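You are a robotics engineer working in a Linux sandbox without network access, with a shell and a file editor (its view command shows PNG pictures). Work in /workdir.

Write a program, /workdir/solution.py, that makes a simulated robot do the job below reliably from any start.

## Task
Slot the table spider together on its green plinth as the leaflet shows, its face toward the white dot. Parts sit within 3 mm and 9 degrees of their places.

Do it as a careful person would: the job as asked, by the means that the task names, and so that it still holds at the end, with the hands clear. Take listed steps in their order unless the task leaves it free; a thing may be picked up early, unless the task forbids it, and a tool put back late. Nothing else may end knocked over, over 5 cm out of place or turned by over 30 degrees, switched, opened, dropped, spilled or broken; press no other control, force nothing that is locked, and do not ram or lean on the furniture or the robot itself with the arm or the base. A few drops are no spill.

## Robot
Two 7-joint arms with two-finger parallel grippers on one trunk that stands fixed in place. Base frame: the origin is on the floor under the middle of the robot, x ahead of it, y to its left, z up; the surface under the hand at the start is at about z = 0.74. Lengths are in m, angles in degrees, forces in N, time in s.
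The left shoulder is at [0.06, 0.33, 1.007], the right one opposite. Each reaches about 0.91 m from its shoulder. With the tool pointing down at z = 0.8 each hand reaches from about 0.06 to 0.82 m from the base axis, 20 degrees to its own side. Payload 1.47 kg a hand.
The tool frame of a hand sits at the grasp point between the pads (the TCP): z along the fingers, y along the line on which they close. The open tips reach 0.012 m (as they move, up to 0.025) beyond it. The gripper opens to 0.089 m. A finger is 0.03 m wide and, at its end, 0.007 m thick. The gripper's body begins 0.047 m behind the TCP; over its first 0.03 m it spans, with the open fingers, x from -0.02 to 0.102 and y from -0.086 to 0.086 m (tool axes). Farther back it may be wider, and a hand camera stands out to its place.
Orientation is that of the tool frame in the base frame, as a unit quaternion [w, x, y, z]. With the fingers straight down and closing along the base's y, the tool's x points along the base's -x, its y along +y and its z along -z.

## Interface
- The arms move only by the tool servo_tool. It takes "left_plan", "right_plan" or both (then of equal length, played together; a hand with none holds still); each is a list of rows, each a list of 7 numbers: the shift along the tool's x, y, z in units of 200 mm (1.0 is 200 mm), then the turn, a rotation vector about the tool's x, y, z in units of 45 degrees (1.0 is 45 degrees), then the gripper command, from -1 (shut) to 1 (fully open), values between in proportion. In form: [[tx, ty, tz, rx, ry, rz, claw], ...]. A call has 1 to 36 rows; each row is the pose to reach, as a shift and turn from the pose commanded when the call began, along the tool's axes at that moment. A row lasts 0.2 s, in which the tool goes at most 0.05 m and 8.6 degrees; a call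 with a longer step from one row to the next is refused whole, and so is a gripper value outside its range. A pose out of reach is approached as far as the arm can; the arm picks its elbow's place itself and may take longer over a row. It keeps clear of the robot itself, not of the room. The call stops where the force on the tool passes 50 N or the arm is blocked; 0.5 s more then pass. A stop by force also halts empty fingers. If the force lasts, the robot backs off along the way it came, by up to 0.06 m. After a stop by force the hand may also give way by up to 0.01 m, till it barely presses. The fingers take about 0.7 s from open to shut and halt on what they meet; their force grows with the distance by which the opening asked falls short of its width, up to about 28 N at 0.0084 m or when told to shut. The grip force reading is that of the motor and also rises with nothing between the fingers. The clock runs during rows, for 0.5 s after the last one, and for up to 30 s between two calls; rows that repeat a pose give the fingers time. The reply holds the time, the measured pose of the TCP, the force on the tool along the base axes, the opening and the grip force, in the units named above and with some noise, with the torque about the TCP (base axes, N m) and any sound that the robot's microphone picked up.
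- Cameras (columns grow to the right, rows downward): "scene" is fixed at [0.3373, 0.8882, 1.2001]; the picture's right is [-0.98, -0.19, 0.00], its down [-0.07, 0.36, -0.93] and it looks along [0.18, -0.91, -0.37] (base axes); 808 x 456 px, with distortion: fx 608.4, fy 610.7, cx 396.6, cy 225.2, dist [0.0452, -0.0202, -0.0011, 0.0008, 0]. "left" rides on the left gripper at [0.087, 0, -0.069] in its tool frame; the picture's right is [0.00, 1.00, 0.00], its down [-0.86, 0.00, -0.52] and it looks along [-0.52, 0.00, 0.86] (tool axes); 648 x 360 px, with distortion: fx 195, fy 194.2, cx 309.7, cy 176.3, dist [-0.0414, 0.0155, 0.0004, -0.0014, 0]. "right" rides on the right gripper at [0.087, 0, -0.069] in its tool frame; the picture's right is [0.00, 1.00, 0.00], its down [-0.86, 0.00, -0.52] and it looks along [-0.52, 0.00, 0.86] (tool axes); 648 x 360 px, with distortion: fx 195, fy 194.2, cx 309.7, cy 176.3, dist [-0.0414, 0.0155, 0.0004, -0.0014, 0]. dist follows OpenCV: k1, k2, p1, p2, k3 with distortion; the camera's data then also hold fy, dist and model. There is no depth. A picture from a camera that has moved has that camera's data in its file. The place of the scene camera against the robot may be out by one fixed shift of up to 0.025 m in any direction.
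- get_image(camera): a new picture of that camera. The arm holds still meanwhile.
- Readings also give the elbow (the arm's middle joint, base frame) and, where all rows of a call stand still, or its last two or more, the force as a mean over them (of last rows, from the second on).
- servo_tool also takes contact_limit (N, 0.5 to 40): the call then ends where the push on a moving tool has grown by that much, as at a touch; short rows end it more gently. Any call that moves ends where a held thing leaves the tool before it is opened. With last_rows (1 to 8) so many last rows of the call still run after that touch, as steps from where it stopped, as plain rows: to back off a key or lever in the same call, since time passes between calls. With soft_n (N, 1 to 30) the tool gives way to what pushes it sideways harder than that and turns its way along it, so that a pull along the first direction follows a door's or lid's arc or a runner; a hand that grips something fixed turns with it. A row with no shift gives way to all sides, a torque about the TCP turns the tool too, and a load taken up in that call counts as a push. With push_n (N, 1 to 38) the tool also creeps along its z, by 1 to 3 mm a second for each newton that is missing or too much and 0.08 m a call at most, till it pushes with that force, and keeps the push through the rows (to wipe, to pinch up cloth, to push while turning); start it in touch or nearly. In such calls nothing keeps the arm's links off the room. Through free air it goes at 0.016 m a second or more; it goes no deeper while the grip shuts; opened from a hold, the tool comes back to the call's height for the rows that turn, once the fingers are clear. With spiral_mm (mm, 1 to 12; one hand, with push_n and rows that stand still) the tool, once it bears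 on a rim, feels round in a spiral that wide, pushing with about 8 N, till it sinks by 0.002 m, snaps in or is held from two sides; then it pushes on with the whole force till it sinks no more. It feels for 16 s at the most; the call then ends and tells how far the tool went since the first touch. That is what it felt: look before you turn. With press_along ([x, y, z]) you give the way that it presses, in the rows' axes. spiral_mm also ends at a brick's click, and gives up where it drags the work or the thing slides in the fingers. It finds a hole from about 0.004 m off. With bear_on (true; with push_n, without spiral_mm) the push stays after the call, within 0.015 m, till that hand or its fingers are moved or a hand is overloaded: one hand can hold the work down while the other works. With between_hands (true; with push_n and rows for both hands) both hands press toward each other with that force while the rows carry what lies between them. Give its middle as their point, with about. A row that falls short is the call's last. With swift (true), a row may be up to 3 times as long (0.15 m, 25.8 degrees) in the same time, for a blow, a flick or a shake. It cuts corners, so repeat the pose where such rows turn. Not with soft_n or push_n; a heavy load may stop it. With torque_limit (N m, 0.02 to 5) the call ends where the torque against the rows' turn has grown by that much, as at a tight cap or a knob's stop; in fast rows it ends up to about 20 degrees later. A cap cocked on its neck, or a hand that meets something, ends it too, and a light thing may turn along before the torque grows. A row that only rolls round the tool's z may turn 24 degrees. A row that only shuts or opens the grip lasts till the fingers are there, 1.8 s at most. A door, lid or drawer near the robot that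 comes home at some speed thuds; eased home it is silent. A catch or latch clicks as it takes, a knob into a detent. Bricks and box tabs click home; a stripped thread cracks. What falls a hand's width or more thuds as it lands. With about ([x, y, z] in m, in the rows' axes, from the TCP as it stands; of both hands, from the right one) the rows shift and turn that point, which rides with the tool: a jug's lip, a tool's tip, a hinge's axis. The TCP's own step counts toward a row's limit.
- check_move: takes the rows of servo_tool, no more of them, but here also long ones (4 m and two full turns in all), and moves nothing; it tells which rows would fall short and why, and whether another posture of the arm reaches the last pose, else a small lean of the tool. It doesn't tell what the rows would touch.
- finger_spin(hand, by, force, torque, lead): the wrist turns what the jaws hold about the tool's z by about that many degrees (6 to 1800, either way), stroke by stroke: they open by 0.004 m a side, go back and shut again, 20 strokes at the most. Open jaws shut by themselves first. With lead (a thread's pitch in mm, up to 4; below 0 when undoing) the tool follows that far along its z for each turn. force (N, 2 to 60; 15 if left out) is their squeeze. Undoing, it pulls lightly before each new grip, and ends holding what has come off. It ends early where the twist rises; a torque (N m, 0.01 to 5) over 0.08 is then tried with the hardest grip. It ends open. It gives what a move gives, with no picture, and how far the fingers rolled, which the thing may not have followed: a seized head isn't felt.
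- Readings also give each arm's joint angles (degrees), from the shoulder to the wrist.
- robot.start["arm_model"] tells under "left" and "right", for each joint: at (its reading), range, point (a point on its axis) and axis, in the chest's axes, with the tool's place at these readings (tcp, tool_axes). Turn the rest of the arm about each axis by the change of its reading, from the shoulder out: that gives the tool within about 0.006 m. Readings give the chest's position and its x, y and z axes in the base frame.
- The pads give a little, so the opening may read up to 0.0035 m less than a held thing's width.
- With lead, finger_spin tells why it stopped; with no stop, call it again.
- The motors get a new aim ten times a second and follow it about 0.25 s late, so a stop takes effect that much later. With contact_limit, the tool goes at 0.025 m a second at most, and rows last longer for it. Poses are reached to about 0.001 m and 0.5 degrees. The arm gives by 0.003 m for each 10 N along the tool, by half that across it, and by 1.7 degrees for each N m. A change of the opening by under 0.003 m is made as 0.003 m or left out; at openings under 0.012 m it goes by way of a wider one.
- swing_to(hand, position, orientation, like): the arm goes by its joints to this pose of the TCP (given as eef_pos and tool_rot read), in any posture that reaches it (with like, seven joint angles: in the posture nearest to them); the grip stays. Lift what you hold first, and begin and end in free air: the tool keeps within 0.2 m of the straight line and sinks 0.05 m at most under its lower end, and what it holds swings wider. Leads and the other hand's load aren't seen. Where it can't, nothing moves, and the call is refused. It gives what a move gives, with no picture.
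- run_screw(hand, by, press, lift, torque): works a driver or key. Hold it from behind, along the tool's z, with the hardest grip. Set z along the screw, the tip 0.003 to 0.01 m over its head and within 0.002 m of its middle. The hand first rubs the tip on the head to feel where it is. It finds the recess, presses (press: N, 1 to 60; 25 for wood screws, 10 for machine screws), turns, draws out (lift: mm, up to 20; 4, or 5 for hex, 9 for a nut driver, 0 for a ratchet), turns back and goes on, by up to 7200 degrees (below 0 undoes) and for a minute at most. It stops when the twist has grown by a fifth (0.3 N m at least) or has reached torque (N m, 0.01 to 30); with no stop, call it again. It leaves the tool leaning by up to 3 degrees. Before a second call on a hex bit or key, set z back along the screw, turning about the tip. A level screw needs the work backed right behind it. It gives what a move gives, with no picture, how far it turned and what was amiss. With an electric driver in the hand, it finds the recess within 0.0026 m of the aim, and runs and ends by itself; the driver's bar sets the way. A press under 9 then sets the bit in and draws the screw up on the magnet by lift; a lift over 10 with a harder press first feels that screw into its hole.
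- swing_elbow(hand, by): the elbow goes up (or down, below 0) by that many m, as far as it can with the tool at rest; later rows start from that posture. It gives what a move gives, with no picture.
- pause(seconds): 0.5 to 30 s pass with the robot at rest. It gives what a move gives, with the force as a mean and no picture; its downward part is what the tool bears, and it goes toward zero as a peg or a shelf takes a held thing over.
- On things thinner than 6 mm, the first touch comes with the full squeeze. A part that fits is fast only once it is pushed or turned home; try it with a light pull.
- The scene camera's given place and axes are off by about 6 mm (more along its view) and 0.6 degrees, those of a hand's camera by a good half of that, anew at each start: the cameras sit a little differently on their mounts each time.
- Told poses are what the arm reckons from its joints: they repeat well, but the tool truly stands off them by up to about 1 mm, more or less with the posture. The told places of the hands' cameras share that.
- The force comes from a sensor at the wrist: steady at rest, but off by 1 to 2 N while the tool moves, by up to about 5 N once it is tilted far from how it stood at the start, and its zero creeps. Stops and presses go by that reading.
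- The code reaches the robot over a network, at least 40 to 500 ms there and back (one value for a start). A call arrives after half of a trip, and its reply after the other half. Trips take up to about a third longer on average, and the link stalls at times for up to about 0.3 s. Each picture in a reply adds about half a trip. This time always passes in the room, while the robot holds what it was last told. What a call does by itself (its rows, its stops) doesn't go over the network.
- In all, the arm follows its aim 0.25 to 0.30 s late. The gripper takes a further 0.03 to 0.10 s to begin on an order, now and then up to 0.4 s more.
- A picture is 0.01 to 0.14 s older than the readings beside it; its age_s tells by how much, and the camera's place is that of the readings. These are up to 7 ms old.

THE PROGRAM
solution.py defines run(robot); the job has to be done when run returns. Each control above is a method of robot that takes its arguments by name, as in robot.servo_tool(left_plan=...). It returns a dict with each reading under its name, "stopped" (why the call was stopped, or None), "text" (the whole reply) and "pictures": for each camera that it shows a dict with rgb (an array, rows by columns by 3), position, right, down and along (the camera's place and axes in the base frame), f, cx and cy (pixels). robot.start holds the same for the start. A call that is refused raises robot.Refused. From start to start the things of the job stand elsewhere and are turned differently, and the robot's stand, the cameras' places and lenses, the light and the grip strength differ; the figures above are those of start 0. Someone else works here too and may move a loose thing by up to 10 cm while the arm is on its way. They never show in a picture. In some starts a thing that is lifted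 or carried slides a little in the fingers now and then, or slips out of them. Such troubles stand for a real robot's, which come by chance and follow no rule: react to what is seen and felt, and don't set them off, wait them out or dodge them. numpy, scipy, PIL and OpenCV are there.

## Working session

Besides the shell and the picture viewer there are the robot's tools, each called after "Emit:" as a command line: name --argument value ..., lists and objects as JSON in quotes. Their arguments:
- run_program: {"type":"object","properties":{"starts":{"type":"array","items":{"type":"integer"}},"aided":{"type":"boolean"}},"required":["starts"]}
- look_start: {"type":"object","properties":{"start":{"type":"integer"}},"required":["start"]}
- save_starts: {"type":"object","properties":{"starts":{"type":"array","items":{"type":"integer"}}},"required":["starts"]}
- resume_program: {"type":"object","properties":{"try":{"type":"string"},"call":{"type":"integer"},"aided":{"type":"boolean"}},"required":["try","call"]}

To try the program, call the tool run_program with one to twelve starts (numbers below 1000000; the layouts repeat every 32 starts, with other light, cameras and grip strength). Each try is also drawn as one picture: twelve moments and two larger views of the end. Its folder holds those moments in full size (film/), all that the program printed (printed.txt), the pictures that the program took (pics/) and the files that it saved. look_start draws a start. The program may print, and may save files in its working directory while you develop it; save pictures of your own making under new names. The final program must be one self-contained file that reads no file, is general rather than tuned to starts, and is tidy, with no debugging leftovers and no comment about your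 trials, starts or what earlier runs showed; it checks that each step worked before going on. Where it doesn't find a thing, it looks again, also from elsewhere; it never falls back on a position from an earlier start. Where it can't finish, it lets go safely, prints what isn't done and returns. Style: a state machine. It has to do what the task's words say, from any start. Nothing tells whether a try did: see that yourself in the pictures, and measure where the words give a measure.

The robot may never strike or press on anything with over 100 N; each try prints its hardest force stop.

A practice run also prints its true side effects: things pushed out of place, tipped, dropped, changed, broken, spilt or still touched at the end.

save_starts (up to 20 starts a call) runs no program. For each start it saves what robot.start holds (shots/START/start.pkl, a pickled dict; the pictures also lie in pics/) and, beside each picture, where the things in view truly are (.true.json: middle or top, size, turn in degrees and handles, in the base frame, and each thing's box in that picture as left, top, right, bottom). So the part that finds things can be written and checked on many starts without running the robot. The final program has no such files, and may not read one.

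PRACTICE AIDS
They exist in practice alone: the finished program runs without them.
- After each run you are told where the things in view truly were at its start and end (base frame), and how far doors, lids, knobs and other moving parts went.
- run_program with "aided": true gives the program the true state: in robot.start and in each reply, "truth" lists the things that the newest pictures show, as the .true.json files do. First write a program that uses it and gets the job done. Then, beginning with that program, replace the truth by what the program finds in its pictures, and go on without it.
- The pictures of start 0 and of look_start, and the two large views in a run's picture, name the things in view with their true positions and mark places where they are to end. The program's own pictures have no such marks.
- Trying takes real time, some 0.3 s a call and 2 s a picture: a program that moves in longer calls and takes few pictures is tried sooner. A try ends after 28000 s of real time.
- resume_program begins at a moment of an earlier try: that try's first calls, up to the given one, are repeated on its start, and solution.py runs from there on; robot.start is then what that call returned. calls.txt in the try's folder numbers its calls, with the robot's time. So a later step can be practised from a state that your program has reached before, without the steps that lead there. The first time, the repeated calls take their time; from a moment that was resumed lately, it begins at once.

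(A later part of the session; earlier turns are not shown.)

```bash
cd /workdir; cat src/p7_job.py
```

```text
# ---------------------------------------------------------------------------------------------
# The job: each state is a method that returns the next one
# ---------------------------------------------------------------------------------------------
MOST_TROUBLES = 30
TRIES_A_HOLD = 4
CARRYING_STEP = 0.018
SPINE_TIP = 15.0


class Job:
    def __init__(self, robot):
        self.arms, self.bench = Arms(robot), Bench()
        self.random = np.random.default_rng(0)
        self.calibrated = set()
        self.part = None              # the part in work
        self.plan = None              # how it goes to its seat
        self.pinch = None             # how it is taken, or held
        self.handover = None          # where it changes hands
        self.onward = None            # the state that goes on with it once it is in a hand
        self.pull = None              # the board to drag, and by how much
        self.touch = None             # how a fingertip slides a loose part
        self.tool = None              # the working tool's pose as its camera last told it
        self.slides = 0               # how often the part has slid over its seat
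        self.drop = 0.0               # how far the held part is over its seat
        self.put_off = set()          # loose parts that wait while their twin goes first
        self.amiss = []               # plates that the last look did not find in their seats
        self.troubles = self.tries = 0

    def run(self):
        state = self.survey
        while state:
            try:
                state = state()
            except (Trouble, self.arms.robot.Refused) as trouble:
                print(f"{state.__name__}: {trouble}")
                self.troubles += 1
                self.tries += 1
                if state == self.finish:
                    break
                state = self.recover if self.troubles <= MOST_TROUBLES + 2 else self.finish
        missing = [plate.name for plate in self.amiss + [plate for plate, _ in STEPS[len(self.bench.seated):]]]
        print("Not in place: " + ", ".join(missing) if missing else "The spider is together.")

    # ----- looking round ---------------------------------------------------------------------

    def survey(self):
        """Find the plinth and the racks, if need be from several places."""
        arms, bench = self.arms, self.bench
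        for place in None, (0.47, 0.17, 20), (0.55, 0.25, 280), (0.5, 0.3, 70):
            for hand in HANDS:
                if place and hand != self.holder():
                    arms.travel(hand, tool_pose((place[0], place[1] * SIDE[hand], 1.02), place[2] * SIDE[hand]))
            views = arms.look(*HANDS)
            for board in bench.boards:
                if board in bench.lost:
                    bench.find(board, views, [view for view in views if view.hand not in self.calibrated])
            if bench.lost.isdisjoint(bench.boards):
                return self.calibrate
        raise Trouble("cannot see the " + " and the ".join(board.shape.name for board in bench.boards if board in bench.lost))

    def calibrate(self):
        """Learn how each camera sits on its hand, from several views of the same boards."""
        arms, bench = self.arms, self.bench
        for hand in [hand for hand in HANDS if hand not in self.calibrated]:
            arms.take_turn(hand)
            arms.opening[hand] = 0.0
            boards = [bench.plinth, max(bench.racks, key=lambda rack: SIDE[hand] * rack.pose[1, 3])]
            focus, views = np.mean([board.pose[:3, 3] for board in boards], axis=0), []
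            for yaw, lean, back, height in (30, 0, 0.12, 0.22), (100, 20, 0.03, 0.19), (190, 0, 0.02, 0.18), (270, 0, 0.03, 0.17):
                pose = frame(focus) @ tool_pose((0, 0, height), yaw * SIDE[hand], lean)
                arms.travel(hand, within_reach(hand, moved(pose, back * unit(pose[:3, 0] * (1, 1, 0)))))
                views += arms.look(hand)
            free = {arms.mount[hand]: spread(3, 3, 7, 0.5, 0.5, 0.5), **{board: spread(8, 8, 0.5, 0.15, 0.15, 3) for board in boards},
                    **{view.slack: spread(0.3, 0.3, 0.3, 0.06, 0.06, 0.06) for view in views}}
            fit(views, boards, free, bench.scene(), WIDE_SEARCH)
            for view, board in product(views, boards):
                result = fit([view], bench.group(board), {board: spread(1, 1, 0.5)}, bench.scene(), (1.5,))
                if result[board][1] > 60 and max(result[board][0], pooled(result)) < 0.5:
                    arms.mount[hand].pose = np.eye(4)
                    bench.lost.add(board)
                    raise Trouble(f"the views of the {board.shape.name} do not agree")
            bench.turn_to_dot(views)
            self.calibrated.add(hand)
        return self.choose

    def look_around(self, spot):
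        """Five views of a spot from all sides; the boards near it are fitted to them."""
        arms, bench, views = self.arms, self.bench, []
        hand = bench.hand_for(spot)
        arms.take_turn(hand)
        arms.opening[hand] = 0.0
        for yaw, x, y in (70, -0.13, -0.09), (70, 0, -0.03), (110, 0.1, -0.09), (250, 0.1, 0.09), (290, -0.13, 0.09):
            pose = tool_pose((0, 0, EMPTY_HEIGHT + 0.01), yaw * SIDE[hand])
            eye = np.array([spot[0] + x, spot[1] + y * SIDE[hand], 0])
            arms.travel(hand, within_reach(hand, moved(pose, eye - CAMERA_IN_TOOL[0, 3] * pose[:3, 0])))
            views += arms.look(hand)
        for board in bench.boards:
            if norm(board.pose[:2, 3] - spot[:2]) < 0.25:
                bench.track(board, views)
        return views

    # ----- taking a part from its rack ---------------------------------------------------------

    def choose(self):
        """Pick out the leaflet's next part and a way to carry it; bring things within reach first."""
        bench = self.bench
        if self.holder():
            return self.onward if self.tries < TRIES_A_HOLD else self.lay_down
        if len(bench.seated) == len(STEPS):
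            return self.put_back
        plate = STEPS[len(bench.seated)][0]
        self.part = min(bench.waiting(plate), key=lambda part: (part in self.put_off, *bench.rank(part)))
        if self.part.bearer is None:
            return self.search
        self.pull = bench.plinth, bench.plinth_pull() if bench.seated else np.zeros(3)
        if self.pull[1].any():
            return self.drag
        hand = bench.hand_for(self.part.bearer.pose[:3, 3])
        for back in np.arange(0, 0.12, 0.005):
            self.plan = plan_transfer(hand, plate, moved(self.part.place(), (-back, 0, 0)), bench.plinth.pose @ bench.next_seat())
            if self.plan:
                self.pull = self.part.bearer, np.array([-back - 0.006, 0, 0])
                return self.drag if back else self.pick
        raise Trouble(f"no way to carry the {plate.name} to its place")

    def close_on(self, hand, part, grasp):
        """Close the fingers on a part that stands in a board. Returns its pose in the tool frame."""
        arms, bench, board = self.arms, self.bench, part.bearer
        arms.take_turn(hand)
        arms.opening[hand] = 0.04 if board in bench.racks or len(bench.seated) < 2 else 0.008
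        arms.travel(hand, within_reach(hand, moved(lifted(part.place() @ grasp, EMPTY_HEIGHT), (-0.03, 0, 0))))
        bench.track(board, arms.look(hand))
        arms.go(hand, moved(part.place() @ grasp, 0.028 * UP), step=0.02)
        views = arms.look(hand)
        share, count = bench.track(board, views)[part]
        if count > 30 and share < 0.4 and board in bench.racks:
            self.let_slip(part)
            raise Trouble(f"the {part.shape.name} is not in its slot")
        if arms.feel(hand, arms.aim[hand] @ inv(views[0].tools[hand]) @ part.place() @ grasp, 6) > 2 * MM:
            raise Trouble(f"something is in the way of the fingers at the {part.shape.name}")
        views = arms.look(hand)
        bench.track(board, views)
        if not arms.grab(hand, THICK):
            if board in bench.racks:
                self.let_slip(part)
            raise Trouble(f"the fingers did not get the {part.shape.name}")
        seen = to_step(grasp @ inv(views[0].tools[hand]) @ part.place())
        return inv(grasp) @ from_step(seen * (1, 0, 1, 0, 1, 0))

    def drag(self):
        """Slide a board over the table by a part that stands in it."""
        arms, bench, (board, pull), ways = self.arms, self.bench, self.pull, []
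        for hand, part, flip in product(HANDS, bench.group(board)[1:], FLIPS):
            for cost, grasp in grasps_of(part.shape) if part.shape is not SPINE or len(bench.seated) < 2 else ():
                tool = part.place() @ flip @ grasp
                if all(reaches(hand, moved(tool, by)) for by in (0 * UP, 0.03 * UP, pull)):
                    ways.append((cost + 30 * norm(tool[:2, 3] - board.pose[:2, 3]) + stretch(hand, tool)
                                 + 100 * (board is bench.plinth and part is not bench.seated[-1]), hand, part, flip @ grasp))
        if not ways:
            raise Trouble(f"cannot reach the {board.shape.name}")
        _, hand, part, grasp = min(ways, key=lambda way: way[0])
        self.close_on(hand, part, grasp)
        start = arms.aim[hand]
        arms.feel(hand, moved(start, pull), 14, step=0.005)
        done = (arms.aim[hand] - start)[:3, 3] * (1, 1, 0)
        board.pose = moved(board.pose, done)
        bench.dragged[board] += done
        arms.grip(hand, 0.03 if board in bench.racks or len(bench.seated) < 2 else 0.008)
        arms.go(hand, moved(arms.aim[hand], 0.03 * UP), step=0.015)
        bench.track(board, arms.look(hand))
        return self.choose

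    def pick(self):
        """Take the part and draw it out of its slot."""
        self.pinch, self.onward = Pinch(self.plan.hand, self.plan.grasp, THICK), self.carry
        return self.draw_out(self.close_on(self.plan.hand, self.part, self.plan.grasp), 0.022 * UP)

    def draw_out(self, in_tool, way):
        """Note that the part is in the hand, and move it gently off what it rests on."""
        arms, hand = self.arms, self.pinch.hand
        self.part.pose, self.part.bearer = in_tool, hand
        if arms.feel(hand, moved(arms.aim[hand], way), 12) > 4 * MM:
            self.let_slip(self.part)
            raise Trouble(f"the {self.part.shape.name} did not come along")
        self.check_grip()
        self.tries = 0
        self.put_off.discard(self.part)
        return self.onward

    def holder(self):
        return self.part.bearer if self.part and self.part.bearer in HANDS else None

    def check_grip(self):
        if not self.arms.holds(self.pinch.hand, self.pinch.width):
            raise Trouble(f"the {self.part.shape.name} has slipped out of the fingers")

    def let_slip(self, part):
        """Note that a part is loose, somewhere near where it was last."""
        part.pose, part.bearer = part.place(self.arms.last_hold), None
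        self.bench.lost.add(part)

    # ----- putting it in its place -------------------------------------------------------------

    def target(self):
        """The pose on the plinth that the part in hand goes to."""
        return self.bench.next_seat() @ self.plan.flip

    def hover_height(self, close):
        """How far over its seat the part is held: just over the slot, or clear of the seated parts."""
        plate = self.part.shape
        if plate is SPINE:
            return TAB_DEPTH + (0.004 if close else 0.025)
        tops = [SPINE_TOP] + [other.pose[2, 3] + min(other.shape.height, 0.077) for other in self.bench.seated[-2:] if not close]
        return max(tops) + (0.003 if close else 0.012) - plate.mouth - self.target()[2, 3]

    def tip_side(self):
        """The side, along the plinth's y, toward which the spine is tipped: that of the working arm."""
        return np.sign(apply(inv(self.bench.plinth.pose), SHOULDER[self.plan.hand])[1])

    def over_seat(self, height):
        """The tool's pose that holds the part over its seat. The spine comes in tipped, with one edge of its tabs over the slots."""
        tip = shift(y=-1.8 * MM * self.tip_side()) @ turn("x", -SPINE_TIP * self.tip_side()) if self.part.shape is SPINE else np.eye(4)
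        return self.bench.plinth.pose @ shift(z=height) @ self.target() @ tip @ inv(self.part.pose)

    def carry(self):
        """Bring the part over its place, and the other hand to where it can watch."""
        arms, bench, hand, part = self.arms, self.bench, self.plan.hand, self.part
        height, self.slides = carrying_height(part.shape), 0
        arms.rest(OTHER[hand])
        arms.travel(hand, within_reach(hand, lifted(self.over_seat(0), height)), height, CARRYING_STEP)
        self.check_grip()
        bench.track(bench.plinth, arms.look(hand))
        high, low = (self.over_seat(self.hover_height(close)) for close in (False, True))
        arms.go(hand, high, step=0.02)
        arms.opening[OTHER[hand]] = 0.0
        poses = plan_watch(arms, OTHER[hand], part, high, low, bench.scene(part))
        if not poses:
            raise Trouble("there is no place to watch from")
        arms.travel(OTHER[hand], poses[3 * self.tries % len(poses)])
        return self.measure

    def look_together(self):
        """Views of the plinth from the working hand and from the watching one, tied together."""
        bench, hand = self.bench, self.plan.hand
        own, other = views = self.arms.look(hand, OTHER[hand])
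        results = (bench.track(bench.plinth, [own]),
                   fit([other], bench.group(bench.plinth), {other.slack: spread(2, 2, 2, 0.5, 0.5, 0.5)}, bench.scene()))
        if bench.seated:
            spine = {view: result[bench.seated[0]] for view, result in zip(views, results)}
            if sum(count for _, count in spine.values()) > 300 and pooled(spine) < 0.3:
                while bench.seated:
                    self.let_slip(bench.seated.pop())
                self.tries = TRIES_A_HOLD
                raise Trouble("the spine no longer stands in the plinth")
        return views, {bench.plinth: BOARD_SPREAD, other.slack: spread(1, 1, 1, 0.3, 0.3, 0.3)}

    def measure(self):
        """Show the part's slot to the watching hand, and find how the part lies in the fingers."""
        arms, bench, hand, part = self.arms, self.bench, self.plan.hand, self.part
        high = self.over_seat(self.hover_height(False))
        arms.go(hand, high, shown_to(arms.aim[OTHER[hand]], part, high), step=0.015)
        self.check_grip()
        views, free = self.look_together()
        last = part.pose
        if follow_slide(views, part, bench.scene()) < 0.5:
            part.pose = last
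            raise Trouble(f"cannot make out the {part.shape.name} in the fingers")
        fit(views, bench.group(bench.plinth) + [part], {**free, part: spread(0.5, 0.2, 0.5, 0.2, 0.5, 0.2)}, bench.scene(), (2, 1.5))
        self.tool = views[0].tools[hand]
        return self.align

    def align(self):
< truncated lines 273-301 >
...upright = moved(foot @ turn("x", SPINE_TIP * side) @ inv(self.part.pose), -1.5 * MM * UP)
        arms.go(hand, upright, step=0.003)
        foot = (arms.aim[hand] @ self.part.pose)[:3, 3]
        depth = foot[2] - ((top @ self.part.pose)[2, 3] - self.drop)
        short = arms.feel(hand, moved(arms.aim[hand], -(depth + 3 * MM) * UP), 10, step=0.0013) - 3 * MM
        self.check_grip()
        bench.plinth.pose = moved(bench.plinth.pose, (foot - bench.plinth.pose[:3, 3]) * (1, 1, 0))
        if short < 2.5 * MM:
            return self.release
        arms.go(hand, moved(arms.aim[hand], 0.012 * UP), step=0.005)
        raise Trouble(f"the spine stopped {short / MM:.0f} mm over its seat")

    def seat(self):
        """Lower the part slowly. Once both slots have taken each other, it sinks home by its own weight."""
        arms, hand, plate = self.arms, self.plan.hand, self.part.shape
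        top = arms.aim[hand]
        short = arms.feel(hand, moved(top, -(self.drop + 1 * MM) * UP), 5, step=0.0013) - 1 * MM
        self.check_grip()
        if short < SPINE_TOP - NOTCH_FLOOR + plate.slot_top - plate.mouth - 5 * MM:
            return self.release
        arms.go(hand, top, step=0.005)
        raise Trouble(f"the {plate.name} stopped {short / MM:.0f} mm over its seat")

    def release(self):
        """Open just enough to clear the part but not its neighbour, and draw the hand up."""
        arms, bench, hand, part = self.arms, self.bench, self.plan.hand, self.part
        arms.grip(hand, 0.02 if part.shape is SPINE else 0.008)
        part.pose, part.bearer = self.target(), bench.plinth
        aside = moved(arms.aim[hand], -0.8 * MM * bench.plinth.pose[:3, 0])
        arms.go(hand, aside, moved(aside, 0.02 * UP), moved(aside, 0.065 * UP), step=0.01)
        return self.verify

    def sits_right(self, part, views, free, within=2.3 * MM):
        seat = part.pose
        result = fit(views, self.bench.group(self.bench.plinth) if free else [part], {**free, part: spread(1, 1, 4, 2, 3, 2)}, self.bench.scene())
        right, part.pose = result[part][0] > 0.5 and sits_at(part, seat, within), seat
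        return right

    def verify(self):
        """See that the part sits in its place."""
        if not self.sits_right(self.part, *self.look_together()):
            raise Trouble(f"the {self.part.shape.name} does not sit right")
        self.bench.seated.append(self.part)
        self.tries = 0
        self.arms.rest(OTHER[self.plan.hand])
        return self.choose

    # ----- getting a fallen part back ----------------------------------------------------------

    def search(self):
        """Look for the loose part round its last place, then over the whole table."""
        bench, part = self.bench, self.part
        bench.lost.add(part)
        last = apply(part.pose, part.shape.middle)
        beside = [rack.pose[:3, 3] + (0, 0.22 * SIDE[bench.hand_for(rack.pose[:3, 3])], 0) for rack in bench.racks]
        others = [middle + (x, 0, 0) + self.random.uniform(-0.03, 0.03, 3)
                  for middle in [board.pose[:3, 3] for board in bench.boards] + beside for x in (-0.08, 0.1)]
        for spot in [last] + sorted(others, key=lambda spot: norm(spot - last)):
            for _ in range(3):
                share = bench.find_part(part, self.look_around(spot), spot)
                place = apply(part.pose, part.shape.middle)
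                if share > 0.6 and norm(place[:2] - spot[:2]) < 0.07:
                    bench.lost.discard(part)
                    return self.retrieve
                if share < 0.45 or norm(place[:2] - spot[:2]) < 0.02:
                    break
                spot = place
        part.pose = frame(last - part.shape.middle)
        self.put_off.add(part)
        self.troubles += MOST_TROUBLES // 3
        raise Trouble(f"cannot find the {part.shape.name}")

    def retrieve(self):
        """Choose how to go on with the loose part. If it is hemmed in, or will not be taken, it is first slid elsewhere."""
        bench, part = self.bench, self.part
        seat, clutter = bench.plinth.pose @ bench.next_seat(), Clutter(bench.scene(part))
        if any(sits_at(part, seat @ flip) for flip in FLIPS):
            part.pose, part.bearer = bench.next_seat(), bench.plinth
            bench.seated.append(part)
            return self.choose
        ways = [self.by_its_grip, self.by_its_edges, self.by_any_pinch, self.by_a_nudge]
        for way in ways[::-1] if self.tries % 4 == 3 else ways:
            state = way(part, seat, clutter)
            if state:
                return state
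        self.put_off.add(part)
        self.troubles += 3
        raise Trouble(f"no way to get at the {part.shape.name}")

    def by_its_grip(self, part, seat, clutter):
        """A part that still stands can be taken as from its rack."""
        for play in 2 * PLAY, PLAY, PLAY / 3:
            plans = [plan_transfer(hand, part.shape, part.pose, seat, lambda tool: clutter.room(hand, tool, THICK + play) > (play - PLAY) / 4
                                   and tilt(tool) < 50 and clutter.lets_out(part, tool)) for hand in HANDS]
            if any(plans):
                self.plan = min(filter(None, plans), key=lambda plan: plan.cost)
                self.pinch, self.onward = Pinch(self.plan.hand, self.plan.grasp, THICK, play), self.carry
                return self.pick_up

    def by_its_edges(self, part, seat, clutter):
        """One that lies is taken by its edges and handed over; the plinth may have to come nearer to the taker."""
        bench = self.bench
        pinches = roomy_pinches(part, edge_pinches(part.shape, part.pose), PLAY, clutter, self.random)
        middle = (max(0.52, min(rack.pose[0, 3] for rack in bench.racks) - 0.1), 0, 0.97)
        for self.pinch in pinches[:80]:
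            self.handover, self.plan = plan_handover(self.pinch, part.shape, middle, seat)
            if self.plan:
                self.onward = self.hand_over
                return self.pick_up
        for taker in {OTHER[pinch.hand] for pinch in pinches if bench.seated}:
            self.pull = bench.plinth, bench.plinth_pull(taker)
            if self.pull[1].any():
                return self.drag

    def by_any_pinch(self, part, seat, clutter):
        """Any other hold will do to lay it down on a free place."""
        for play in PLAY, PLAY / 2:
            pinches = roomy_pinches(part, edge_pinches(part.shape, part.pose) + face_pinches(part.shape), play, clutter, self.random)
            if pinches:
                self.pinch, self.onward = pinches[0], self.lay_down
                self.troubles += 1
                return self.pick_up

    def by_a_nudge(self, part, seat, clutter):
        self.touch = plan_nudge(part, clutter, self.random)
        return self.touch and self.nudge

    def nudge(self):
        """Set a fingertip lightly on the loose part and draw it along."""
        arms, part, (hand, tool, way) = self.arms, self.part, self.touch
        self.troubles += 1
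        self.tries += 1
        arms.take_turn(hand)
        arms.opening[hand] = 0.0
        path = approach(moved(tool, 3 * MM * UP))
        arms.travel(hand, within_reach(hand, path[0]))
        arms.go(hand, *path[1:3], step=0.015)
        if arms.feel(hand, path[-1], 3, step=0.003) > 2 * MM:
            raise Trouble(f"something is in the way of the fingers at the {part.shape.name}")
        arms.feel(hand, moved(tool, -4 * MM * UP), 3, step=0.001)
        pressed = moved(arms.aim[hand], -0.7 * MM * UP)
        arms.go(hand, pressed)
        short = arms.feel(hand, moved(pressed, way), 10, step=0.003)
        part.pose = moved(part.pose, way - short * unit(way))
        arms.go(hand, *approach(moved(arms.aim[hand], 3 * MM * UP))[::-1], step=0.01)
        return self.search

    def pick_up(self):
        """Take the loose part. Fingers that take it by its edges first feel for the surface beside it."""
        arms, part, pinch, hand = self.arms, self.part, self.pinch, self.pinch.hand
        arms.take_turn(hand)
        arms.opening[hand] = pinch.width + pinch.play
        path = approach(part.pose @ pinch.grasp)
        arms.travel(hand, within_reach(hand, path[0]))
        arms.go(hand, *path[1:3], step=0.015)
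        views = arms.look(hand)
        share, count = fit(views, [part], {part: spread(1, 0.2, 1, 0.2, 1, 0.2)}, self.bench.scene(), (3, 2, 1.5))[part]
        if count > 60 and share < 0.35:
            raise Trouble(f"the {part.shape.name} has moved")
        goal = arms.aim[hand] @ inv(views[0].tools[hand]) @ part.pose @ pinch.grasp
        growth = finger_reach(pinch.width) - finger_reach(pinch.width + pinch.play)
        beyond = (growth + 2 * MM) * (pinch.width > THICK)
        if arms.feel(hand, goal @ shift(z=beyond), 4, step=0.003) > beyond + 2.8 * MM:
            raise Trouble(f"something is in the way of the fingers at the {part.shape.name}")
        if beyond:
            arms.go(hand, arms.aim[hand] @ shift(z=-growth - 0.3 * MM))
        if not arms.grab(hand, pinch.width):
            raise Trouble(f"the fingers did not get the {part.shape.name}")
        in_tool = inv(arms.aim[hand]) @ goal @ inv(pinch.grasp) if beyond else inv(pinch.grasp)
        return self.draw_out(in_tool, (path[2] - path[-1])[:3, 3])

    def hand_over(self):
        """Hold the part out aslant; the other hand takes it by its faces."""
        arms, part, giver, taker = self.arms, self.part, self.pinch.hand, self.plan.hand
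        arms.rest(taker)
        arms.travel(giver, self.handover @ self.pinch.grasp, TALLEST + 0.05 + part.shape.half_width, CARRYING_STEP)
        self.check_grip()
        arms.opening[taker] = THICK + 1.5 * PLAY
        tool = part.place(arms.poses()) @ self.plan.grasp
        arms.travel(taker, tool @ shift(z=-0.12))
        arms.go(taker, tool @ shift(z=-0.04), step=0.02)
        views = arms.look(giver, taker)
        free = {part: spread(3, 1, 3, 4, 6, 4), views[1].slack: spread(0.7, 0.7, 0.7, 0.15, 0.15, 0.15)}
        if fit_afresh(views, part, free, [], 36)[0] < 0.4:
            raise Trouble(f"cannot make out the {part.shape.name} in the fingers")
        tool = part.place(arms.poses()) @ self.plan.grasp
        arms.go(taker, tool @ shift(z=-0.03), step=0.02)
        if arms.feel(taker, tool, 3) > 2 * MM or not arms.grab(taker, THICK):
            raise Trouble(f"the {taker} hand did not get the {part.shape.name}")
        arms.grip(giver, self.pinch.width + self.pinch.play)
        part.pose, part.bearer = inv(self.plan.grasp), taker
        self.pinch, self.onward, self.tries = Pinch(taker, self.plan.grasp, THICK), self.carry, 0
        arms.go(giver, arms.aim[giver] @ shift(z=-0.08), step=0.02)
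        return self.carry

    def lay_down(self):
        """Lay the held part on a free place of a board, from where it can be taken anew."""
        arms, part, hand, width = self.arms, self.part, self.pinch.hand, self.pinch.width
        clutter, ways = Clutter(self.bench.scene(part)), []
        for spot, yaw in product(clutter.free_spots(), self.random.permutation(np.arange(45, 316, 45))):
            tool = tool_pose(spot, yaw * SIDE[hand], 0, 35 * (width == THICK))
            body = apply(tool @ part.pose, part.shape.points[::3])
            lowest = min(body[:, 2].min() - THICK / 2, apply(tool, hand_points(width))[:, 2].min())
            by = np.r_[(spot - body.mean(0))[:2], spot[2] - lowest + 1 * MM]
            tool = moved(tool, by)
            ways.append((min(clutter.room(hand, tool, width + PLAY), norm((body + by)[:, None, :2] - clutter.points[:, :2], axis=2).min() / 3), tool))
            if ways[-1][0] > 4 * MM:
                break
        tool, height = max(ways, key=lambda way: way[0])[1], TALLEST + 0.05 + part.shape.half_width
        arms.rest(OTHER[hand])
        arms.travel(hand, within_reach(hand, lifted(tool, height)), height, CARRYING_STEP)
        arms.go(hand, moved(tool, 0.025 * UP), step=0.02)
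        arms.feel(hand, tool, 4)
        self.let_slip(part)
        return self.recover

    # ----- ending ------------------------------------------------------------------------------

    def recover(self):
        """Get the empty hands clear, then look for whatever has moved."""
        arms, bench, part = self.arms, self.bench, self.part
        if self.holder() and not arms.holds(self.holder(), self.pinch.width):
            self.let_slip(part)
        if part and part.bearer is bench.plinth and part not in bench.seated:
            self.let_slip(part)
        for hand in sorted(HANDS, key=lambda hand: arms.aim[hand][2, 3], reverse=True):
            if hand != self.holder():
                arms.withdraw(hand)
        if self.troubles > MOST_TROUBLES:
            return self.lay_down if self.holder() else self.finish
        return self.calibrate if bench.lost.isdisjoint(bench.boards) else self.survey

    def put_back(self):
        """Push the plinth back to where it stood, with the open fingers on its near edge."""
        arms, bench, plinth = self.arms, self.bench, self.bench.plinth
        way = -bench.dragged[plinth]
        while norm(way) > 0.03 and min(board_gap(plinth, moved(plinth.pose, way), rack) for rack in bench.racks) < 2 * MM:
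            way = 0.9 * way
        if norm(way) <= 0.03 or self.tries > 2:
            return self.review
        inward = max((sign * plinth.pose[:3, axis] for sign in (1, -1) for axis in (0, 1)), key=lambda axis: axis @ way)
        corner = plinth.pose[:3, 3] - inward * (PLINTH.half[0] + 0.008) - 5 * MM * UP
        tool = tool_pose(corner, heading(inward), -8) @ shift(x=FINGER_HALF, z=-finger_reach(FULL_GAP))
        hand = max(HANDS, key=lambda hand: wrap(winding(hand, moved(tool, way))))
        arms.take_turn(hand)
        arms.opening[hand] = FULL_GAP
        arms.travel(hand, moved(lifted(tool, EMPTY_HEIGHT), -0.02 * inward))
        before = plinth.pose
        bench.track(plinth, arms.look(hand))
        tool = plinth.pose @ inv(before) @ tool
        arms.go(hand, moved(tool, 0.03 * UP - 0.01 * inward), step=0.02)
        if arms.feel(hand, tool, 4) > 2 * MM:
            raise Trouble("something is in the way of the fingers at the plinth")
        done = way - unit(way) * arms.feel(hand, moved(tool, way + 0.008 * inward), 14, step=0.005)
        plinth.pose, bench.dragged[plinth] = moved(plinth.pose, done), np.zeros(3)
        clear = moved(arms.aim[hand], -0.02 * inward)
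        arms.go(hand, moved(clear, 4 * MM * UP), lifted(clear, EMPTY_HEIGHT + 0.04), step=0.02)
        bench.lost.add(plinth)
        return self.survey

    def review(self):
        """Look the finished spider over."""
        views = self.look_around(self.bench.plinth.pose[:3, 3])
        self.amiss = [part.shape for part in self.bench.seated if not self.sits_right(part, views, {}, 3 * MM)]
        return self.finish

    def finish(self):
        for hand in HANDS:
            self.arms.withdraw(hand)


def run(robot):
    Job(robot).run()
```

```bash
cd /workdir; sed -n 270,303p src/p7_job.py; cat src/p6_bench.py src/p3b_loose.py
```

```text
        return self.align

    def align(self):
        """Come down to just over the slot and correct there, unless the part has slid in the fingers meanwhile."""
        arms, bench, hand, part = self.arms, self.bench, self.plan.hand, self.part
        for attempt in range(5):
            step = arms.aim[hand] @ inv(self.tool) @ self.over_seat(self.hover_height(True))
            arms.go(hand, lifted(step, arms.aim[hand][2, 3]), step, step=0.012)
            self.check_grip()
            views, _ = self.look_together()
            self.tool, measured = views[0].tools[hand], part.pose
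            share, count = fit(views, [part], {part: spread(2, 0.3, 2, 0.1, 0.1, 0.1)}, bench.scene(), (4, 3, 2, 1.5))[part]
            slide, part.pose = to_step(inv(measured) @ part.pose), measured @ shift(y=(inv(measured) @ part.pose)[1, 3])
            if count > 60 and (share < 0.5 or norm(slide[:3]) > 2.2 * MM) and self.slides < 3:
                self.slides += 1
                return self.measure
            mouth = part.pose @ shift(z=part.shape.mouth)
            miss = to_step(inv(self.over_seat(self.hover_height(True)) @ mouth) @ self.tool @ mouth)
            if norm(miss[:2]) < (0.45 + 0.15 * attempt) * MM and abs(miss[2]) < 1.5 * MM and norm(miss[3:]) < 1.5:
                self.drop = self.hover_height(True) + miss[2]
                return self.stand_spine if part.shape is SPINE else self.seat
        raise Trouble(f"cannot hold the {part.shape.name} steady over its slot")

    def stand_spine(self):
        """Dip the edge of the tipped tabs into the slots, slide it against their wall, and stand the spine up as it sinks."""
        arms, bench, hand, side = self.arms, self.bench, self.plan.hand, self.tip_side()
        top = arms.aim[hand]
        arms.feel(hand, moved(top, (TAB_DEPTH - 2 * MM - self.drop) * UP), 2.5, step=0.001)
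        pressed = moved(arms.aim[hand], -1 * MM * UP)
        arms.go(hand, pressed, moved(pressed, 3.5 * MM * side * bench.plinth.pose[:3, 1] - 0.5 * MM * UP), step=0.001)
        foot = arms.aim[hand] @ self.part.pose
        upright = moved(foot @ turn("x", SPINE_TIP * side) @ inv(self.part.pose), -1.5 * MM * UP)
        arms.go(hand, upright, step=0.003)
        foot = (arms.aim[hand] @ self.part.pose)[:3, 3]
# ---------------------------------------------------------------------------------------------
# What is where
# ---------------------------------------------------------------------------------------------
STEPS = [(SPINE, 0)] + LEAFLET
BOARD_SPREAD = spread(4, 4, 1, 0.3, 0.3, 1.5)


def pooled(result):
    """The share of all the fitted outlines that has an edge."""
    return sum(share * count for share, count in result.values()) / max(sum(count for _, count in result.values()), 30)


def sits_at(part, seat, within=2.3 * MM):
    """Whether a part's pose is, within what the task allows, the given one. It cannot truly be lower than that."""
    miss = to_step(inv(seat @ frame(part.shape.middle)) @ part.pose @ frame(part.shape.middle))
    miss[2] -= np.clip(miss[2], -5 * MM, 0)
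    return norm(miss[:3]) < within and norm(miss[3:]) < 6


class Bench:
    """The boards and the parts. A part is borne by a rack, a hand or the plinth, or else it is loose."""

    def __init__(self):
        self.plinth = Thing(PLINTH, np.eye(4))
        self.racks = [Thing(shape, np.eye(4)) for shape in (DISC_RACK, LEG_RACK)]
        self.boards = [self.plinth] + self.racks
        self.parts = [Thing(plate, pose, rack) for rack in self.racks for plate, pose in rack.shape.slots]
        self.lost = set(self.boards)
        self.dragged = {board: np.zeros(3) for board in self.boards}
        self.seated = []

    def group(self, board):
        return [board] + [part for part in self.parts if part.bearer is board]

    def scene(self, *but):
        """The things whose places are known."""
        return [thing for thing in self.boards + self.parts if not {thing, thing.bearer} & self.lost and thing not in but]

    def waiting(self, plate):
        return [part for part in self.parts if part.shape is plate and part not in self.seated]

    def rank(self, part):
        """Which of two like parts goes first: a loose one, or else the one that makes room for the hand."""
        if part.bearer is None:
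            return 0, norm((part.pose - self.plinth.pose @ self.next_seat())[:3, 3])
        return 1, part.place()[0, 3] * (-1 if part.shape is SHORT else 1)

    def next_seat(self):
        return seat_of(*STEPS[len(self.seated)])

    def hand_for(self, position):
        return "left" if position[1] > self.plinth.pose[1, 3] else "right"

    def find(self, board, views, roughly_known):
        """Search the views for a board whose place is unknown."""
        held = [part for part in self.parts if part.bearer in HANDS]
        group, guesses, last = self.group(board), [], board.pose
        free = {board: spread(6, 6, 0.5, 0.2, 0.2, 3), **{view.slack: spread(3, 3, 8, 0.5, 0.5, 0.5) for view in roughly_known}}
        for pose, score in find_boards(views, board.shape, 1 if board is self.plinth else 3, held):
            for angle in range(0, 360, 90 if board is self.plinth else 180):
                board.pose = pose @ turn("z", angle)
                if board is self.plinth:
                    evidence = 1 + (board.pose[:3, 0] @ last[:3, 0] > 0.7)
                elif group[1:]:
                    evidence = np.mean([colour_share(views, part, part.shape.colour, group) for part in group[1:]])
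                else:
                    evidence = float(norm(to_step(inv(last) @ board.pose) / np.repeat([0.15, 60], 3)) < 1)
                if score > 0.35 and evidence > 0.3:
                    guesses.append((evidence * score, board.pose))
        for _, board.pose in sorted(guesses, key=lambda guess: -guess[0])[:2]:
            if pooled(fit(views, group, free, group + held, WIDE_SEARCH)) > 0.5:
                self.lost.discard(board)
                return
        board.pose = last

    def turn_to_dot(self, views):
        """Turn the square plinth's frame by quarter turns till it agrees with the white dot."""
        poses = [self.plinth.pose @ turn("z", angle) for angle in range(0, 360, 90)]
        contrasts = np.array([dot_contrast(views, pose, self.scene(self.plinth)) for pose in poses])
        if contrasts.max() < np.sort(contrasts)[-2] + 0.15:
            raise Trouble("cannot make out the white dot")
        self.plinth.pose = poses[contrasts.argmax()]

    def track(self, board, views):
        """Fit a board and what stands on it to new views; it is lost if it is no longer there."""
        before = board.pose
        result = fit(views, self.group(board), {board: BOARD_SPREAD}, self.scene())
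        if max(result[board][0] * (result[board][1] > 80), pooled(result)) < 0.6:
            board.pose = before
            self.lost.add(board)
            raise Trouble(f"the {board.shape.name} is not where it was")
        return result

    def find_part(self, part, views, spot):
        """Search the views for a loose part near a spot. Returns the share of its outline that is borne out."""
        others, seat = self.scene(part), self.plinth.pose @ self.next_seat()
        found = find_loose(views, part.shape, spot, self.boards, [thing for thing in others if thing not in self.boards])
        guesses = [part.pose]
        for pose, score in found:
            middles = np.array([apply(guess, part.shape.middle) for guess in guesses[1:]]).reshape(-1, 3)
            if score > 0.15 and len(guesses) < 6 and (norm(middles - apply(pose, part.shape.middle), axis=1) > 5 * MM * len(middles)).all():
                guesses.append(pose)
        guesses.append(seat)
        _, share, part.pose = max((settle(views, part, guess, others) for guess in guesses),
                                  key=lambda outcome: outcome[0] + 0.1 * (norm((outcome[2] - seat)[:3, 3]) < 5 * MM))
        return share

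    def plinth_pull(self, placer=None):
        """The shift of the plinth that brings the remaining notches within easy reach.

        A placer is the hand that is to put in the next part, if that is not the one on its rack's side.
        """
        home = {plate: self.hand_for(rack.pose[:3, 3]) for rack in self.racks for plate, _ in rack.shape.slots}
        jobs = [(home[plate], plate, seat_of(plate, notch)) for plate, notch in STEPS[len(self.seated):]]
        if placer:
            jobs[0] = (placer, *jobs[0][1:])
        nearest = min(rack.pose[0, 3] - self.dragged[rack][0] for rack in self.racks) - 0.06

        def cost(pull):
            pose = moved(self.plinth.pose, pull)
            reserve = moved(pose, (0.006 * (norm(pull) > 0), 0, 0))
            plans = [plan_transfer(hand, plate, reserve @ seat, reserve @ seat) for hand, plate, seat in jobs]
            total = max(plan.cost if plan else 1000 for plan in plans)
            if norm(pull):
                squeeze = max(0.008 - min(board_gap(self.plinth, pose, rack) for rack in self.racks), 0)
                total += (1 if len(self.seated) == 1 else 100) + 20 * norm(pull) + 200 * max(nearest - pose[0, 3], 0) + 2000 * squeeze
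            return total

        pulls = [np.array([-back, side, 0]) for back in np.arange(0, max(self.plinth.pose[0, 3] - nearest + 0.06, 0.01), 0.015)
                 for side in (0, -0.02, 0.02)]
        return pulls[0] if cost(pulls[0]) < 2 else min(pulls, key=cost)


# ---------------------------------------------------------------------------------------------
# Finding a part that has fallen: it may lie, stand or lean anywhere
# ---------------------------------------------------------------------------------------------
def ground_height(points, boards):
    """The height of the board or the table under each point."""
    height = np.full(points.shape[:-1], TABLE_Z)
    for board in boards:
        height[board.shape.beyond(apply(inv(board.pose), points)) < 0] = board.pose[2, 3]
    return height


def oddities(view, boards, plates, pale):
    """Three maps of a view: what is unlike bare board or table, edges and thin dark lines, and where both count."""
    size = view.image.shape[:2]
    table, tops = view.footprint(TABLE_Z), view.footprint(boards[0].pose[2, 3])
    beyond = np.array([board.shape.beyond(apply(inv(board.pose), tops)) for board in boards])
    on_top = beyond.min(0) < 0
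    known = (np.abs(beyond.min(0)) < 2.5 * MM) | (~on_top & view.covered(table, boards, 0))
    known |= norm(apply(inv(boards[0].pose), tops) - DOT, axis=1) < 9 * MM
    for board in boards:
        for plate, slot in board.shape.slots:
            known |= (np.abs(apply(inv(board.pose @ slot), tops)[:, :2]) < (plate.half_width + 2 * MM, 3.5 * MM)).all(1)
    counts = ~(known | view.covered(np.where(on_top[:, None], tops, table), plates, 2 * MM))
    counts = cv2.erode(counts.reshape(size).astype(np.float32), np.ones((3, 3)), borderValue=0)
    kernel = cv2.getStructuringElement(cv2.MORPH_ELLIPSE, (9, 9))
    surface = np.where(on_top, beyond.argmin(0), -1).reshape(size)
    nearness = beyond.min(0).reshape(size)
    odd, edges = np.zeros(size, np.float32), np.zeros(size, np.float32)
    for index in np.unique(surface):
        patterned = index >= 0 and boards[index].shape.lines
        tones = np.log((cv2.morphologyEx(view.image, cv2.MORPH_OPEN, kernel) if patterned else view.image) + 12)
        here = surface == index
        edges[here] = norm(np.dstack(np.gradient(cv2.blur(tones, (2, 2)), axis=(0, 1)))[here], axis=1)
        typical = here & (counts > 0) & (nearness < 0.025)
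        if typical.sum() > 200:
            change = tones[here] - np.median(tones[typical], axis=0)
            odd[here] = np.max([(change.std(1) - 0.04) / 0.05, (-change.mean(1) - 0.5) / 0.25, pale * (change.mean(1) - 0.1) / 0.1], axis=0)
    grey = view.image.mean(2)
    lines = cv2.morphologyEx(grey, cv2.MORPH_BLACKHAT, kernel[1:-1, 1:-1]) / (cv2.dilate(grey, kernel) + 20)
    lines = np.maximum(cv2.dilate((lines - 0.08) / 0.2, np.ones((3, 3))), np.minimum((edges - 0.04) / 0.08, 0.8))
    odd = np.clip(odd, 0, 1)
    vast = cv2.blur(odd * counts, (95, 95)) > 0.8 * cv2.blur(counts, (95, 95)) + 0.02      # the floor, or a mat
    _, patches = cv2.connectedComponents(cv2.dilate(((odd > 0.6) & (nearness > 0.012)).astype(np.uint8), np.ones((5, 5))))
    counts[np.isin(patches, patches[vast]) & (patches > 0)] = 0
    return np.dstack([odd, np.clip(lines, 0, 1), np.ones_like(grey)]) * counts[..., None]


def spread_out(ratings, turns, places, count):
    """The indices of the best poses, such that neither the lying nor the standing ones of a neighbourhood crowd out the rest."""
    order, lying = np.argsort(-ratings), np.abs(turns.as_matrix()[:, 2, 1]) > 0.8
    _, groups = np.unique((np.c_[lying, places[:, :2] // 0.05] @ (1, 2, 1000))[order], return_inverse=True)
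    ranks = np.zeros(len(order), int)
    for group in range(groups.max() + 1):
        ranks[groups == group] = np.arange((groups == group).sum())
    return order[np.argsort(ranks >= count / 7, kind="stable")[:count]]


def find_loose(views, plate, spot, boards, plates):
    """Rough poses and scores for a plate within 0.2 m of a spot, the best first.

    The views' oddities are cast into a grid of cells; random poses then climb toward the best cover of those.
    """
    cell, size = 3 * MM, np.array([134, 134, 50])
    low = np.array([spot[0] - 0.2, spot[1] - 0.2, TABLE_Z - 3.5 * MM])
    centres = low + cell * np.indices(size).reshape(3, -1).T
    votes = np.zeros((len(centres), 3), np.float32)
    for view in views:
        pixels = view.project(centres).astype(np.float32).reshape(size[0], -1, 2)
        votes += cv2.remap(oddities(view, boards, plates, plate is FACE), pixels, None, cv2.INTER_LINEAR).reshape(-1, 3)
    face, line = (votes[:, :2] / np.maximum(votes[:, 2:], 2.5)).T ** np.array([[2.5], [1.5]])
    likely = np.interp(norm(centres[:, :2] - spot[:2], axis=1), (0.11, 0.25), (1, 0.5))
    air = centres[:, 2] - ground_height(centres, boards)
    sharp = (np.array([face, line]) * likely * (air > -MM)).reshape(2, *size)
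    sharp[:, [0, -1]] = sharp[:, :, [0, -1]] = sharp[..., -1] = 0

    def some(points):
        return points[np.linspace(0, len(points) - 1, 45).astype(int)]

    inside, rim, ring = (some(p) - plate.middle for p in (plate.inside, plate.points, plate.points + 5 * MM * plate.normals))

    def cells(points, turns, places):
        at = (turns.as_matrix() @ points.T + (places - low)[:, :, None]) / cell + 0.5
        return np.ravel_multi_index(at.astype(int).transpose(1, 0, 2), size, mode="clip")

    def scores(grids, turns, places):
        (face, line), (inner, edge, outer) = grids.reshape(2, -1), (cells(points, turns, places) for points in (inside, rim, ring))
        resting = np.interp(air[edge].min(1), (4 * MM, 12 * MM), (1, 0.65))
        return resting * (face[inner].mean(1) + line[edge].mean(1) - (face + line)[outer].mean(1))

    random, count = np.random.default_rng(0), 60000
    tilts = np.choose(random.integers(3, size=count), [90 * random.choice([-1, 1], count), 0, random.uniform(-90, 90, count)])
    spins = random.uniform(-180, 180, count) * (tilts != 0)
    turns = Rotation.from_euler("ZXY", np.c_[random.uniform(-180, 180, count), tilts, spins], degrees=True)
    lure = np.maximum(sharp - [gaussian_filter(grid, 5) for grid in sharp], 0).sum(0).ravel().astype(float) ** 2 + 1e-12
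    places = centres[random.choice(len(lure), count, p=lure / lure.sum())] - turns.apply(random.choice(inside, count))
    places[:, 2] -= (air[cells(rim, turns, places)].min(1) - THICK / 2) * (random.random(count) < 0.6)
    for blur, keep, strides in (2.0, 400, (8, 6, 5, 4)), (1.0, 150, (4, 3, 3, 2, 2)), (0.5, 40, (2, 1.5, 1, 1, 0.7)):
        grids = gaussian_filter(sharp, (0, blur, blur, blur))
        best = spread_out(scores(grids, turns, places), turns, places, keep)
        turns, places = turns[best], places[best]
        for stride in strides:
            steps = random.normal(size=(keep, 40, 6)) * random.random((keep, 40, 1)) * stride * MM
            steps[:, 0] = 0
            parents, steps = np.repeat(np.arange(keep), 40), steps.reshape(-1, 6)
            turns, places = turns[parents] * Rotation.from_rotvec(steps[:, 3:] / plate.half_width), places[parents] + steps[:, :3]
            rating = scores(grids, turns, places)
            best = rating.reshape(keep, 40).argmax(1) + 40 * np.arange(keep)
            turns, places, rating = turns[best], places[best], rating[best]
    return [(frame(places[i], turns[int(i)].as_matrix()) @ frame(-plate.middle), float(rating[i])) for i in np.argsort(-rating)]


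def settle(views, part, guess, others):
    """Fit a loose part from a rough pose, freely and as lying flat. Returns its rating, share of outline with an edge, and pose."""
    plate, outcomes = part.shape, []
    boards = [other for other in others if isinstance(other.shape, Board)]

    def rate(rough, favour):
        share, count = fit_afresh(views, part, {part: rough}, others, 180)
        share *= min(count / 120, 1) * np.interp(colour_share(views, part, PLINTH.colour, others), (0.4, 0.7), (1, 0))
        outcomes.append((share * favour, share, part.pose))

    for flip in FLIPS if plate is SPINE else FLIPS[:1]:
        part.pose = guess @ flip
        rate(spread(4, 4, 4, 7, 8, 7), 1)
        rim, middle = apply(part.pose, plate.points), apply(part.pose, plate.middle)
        ground = ground_height(rim, boards)
        if np.abs(rim[:, 2] - ground.max()).max() < 14 * MM:
            flat = frame((*middle[:2], ground.max() + THICK / 2)) @ turn("z", heading(part.pose[:3, 0])) @ turn("x", 90 * np.sign(part.pose[2, 1]))
            part.pose = flat @ frame(-plate.middle)
            rate(spread(4, 0, 4, 0, 8, 0), 1.03 if np.ptp(ground) else 1.2)
    return max(outcomes, key=lambda outcome: outcome[0])
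```

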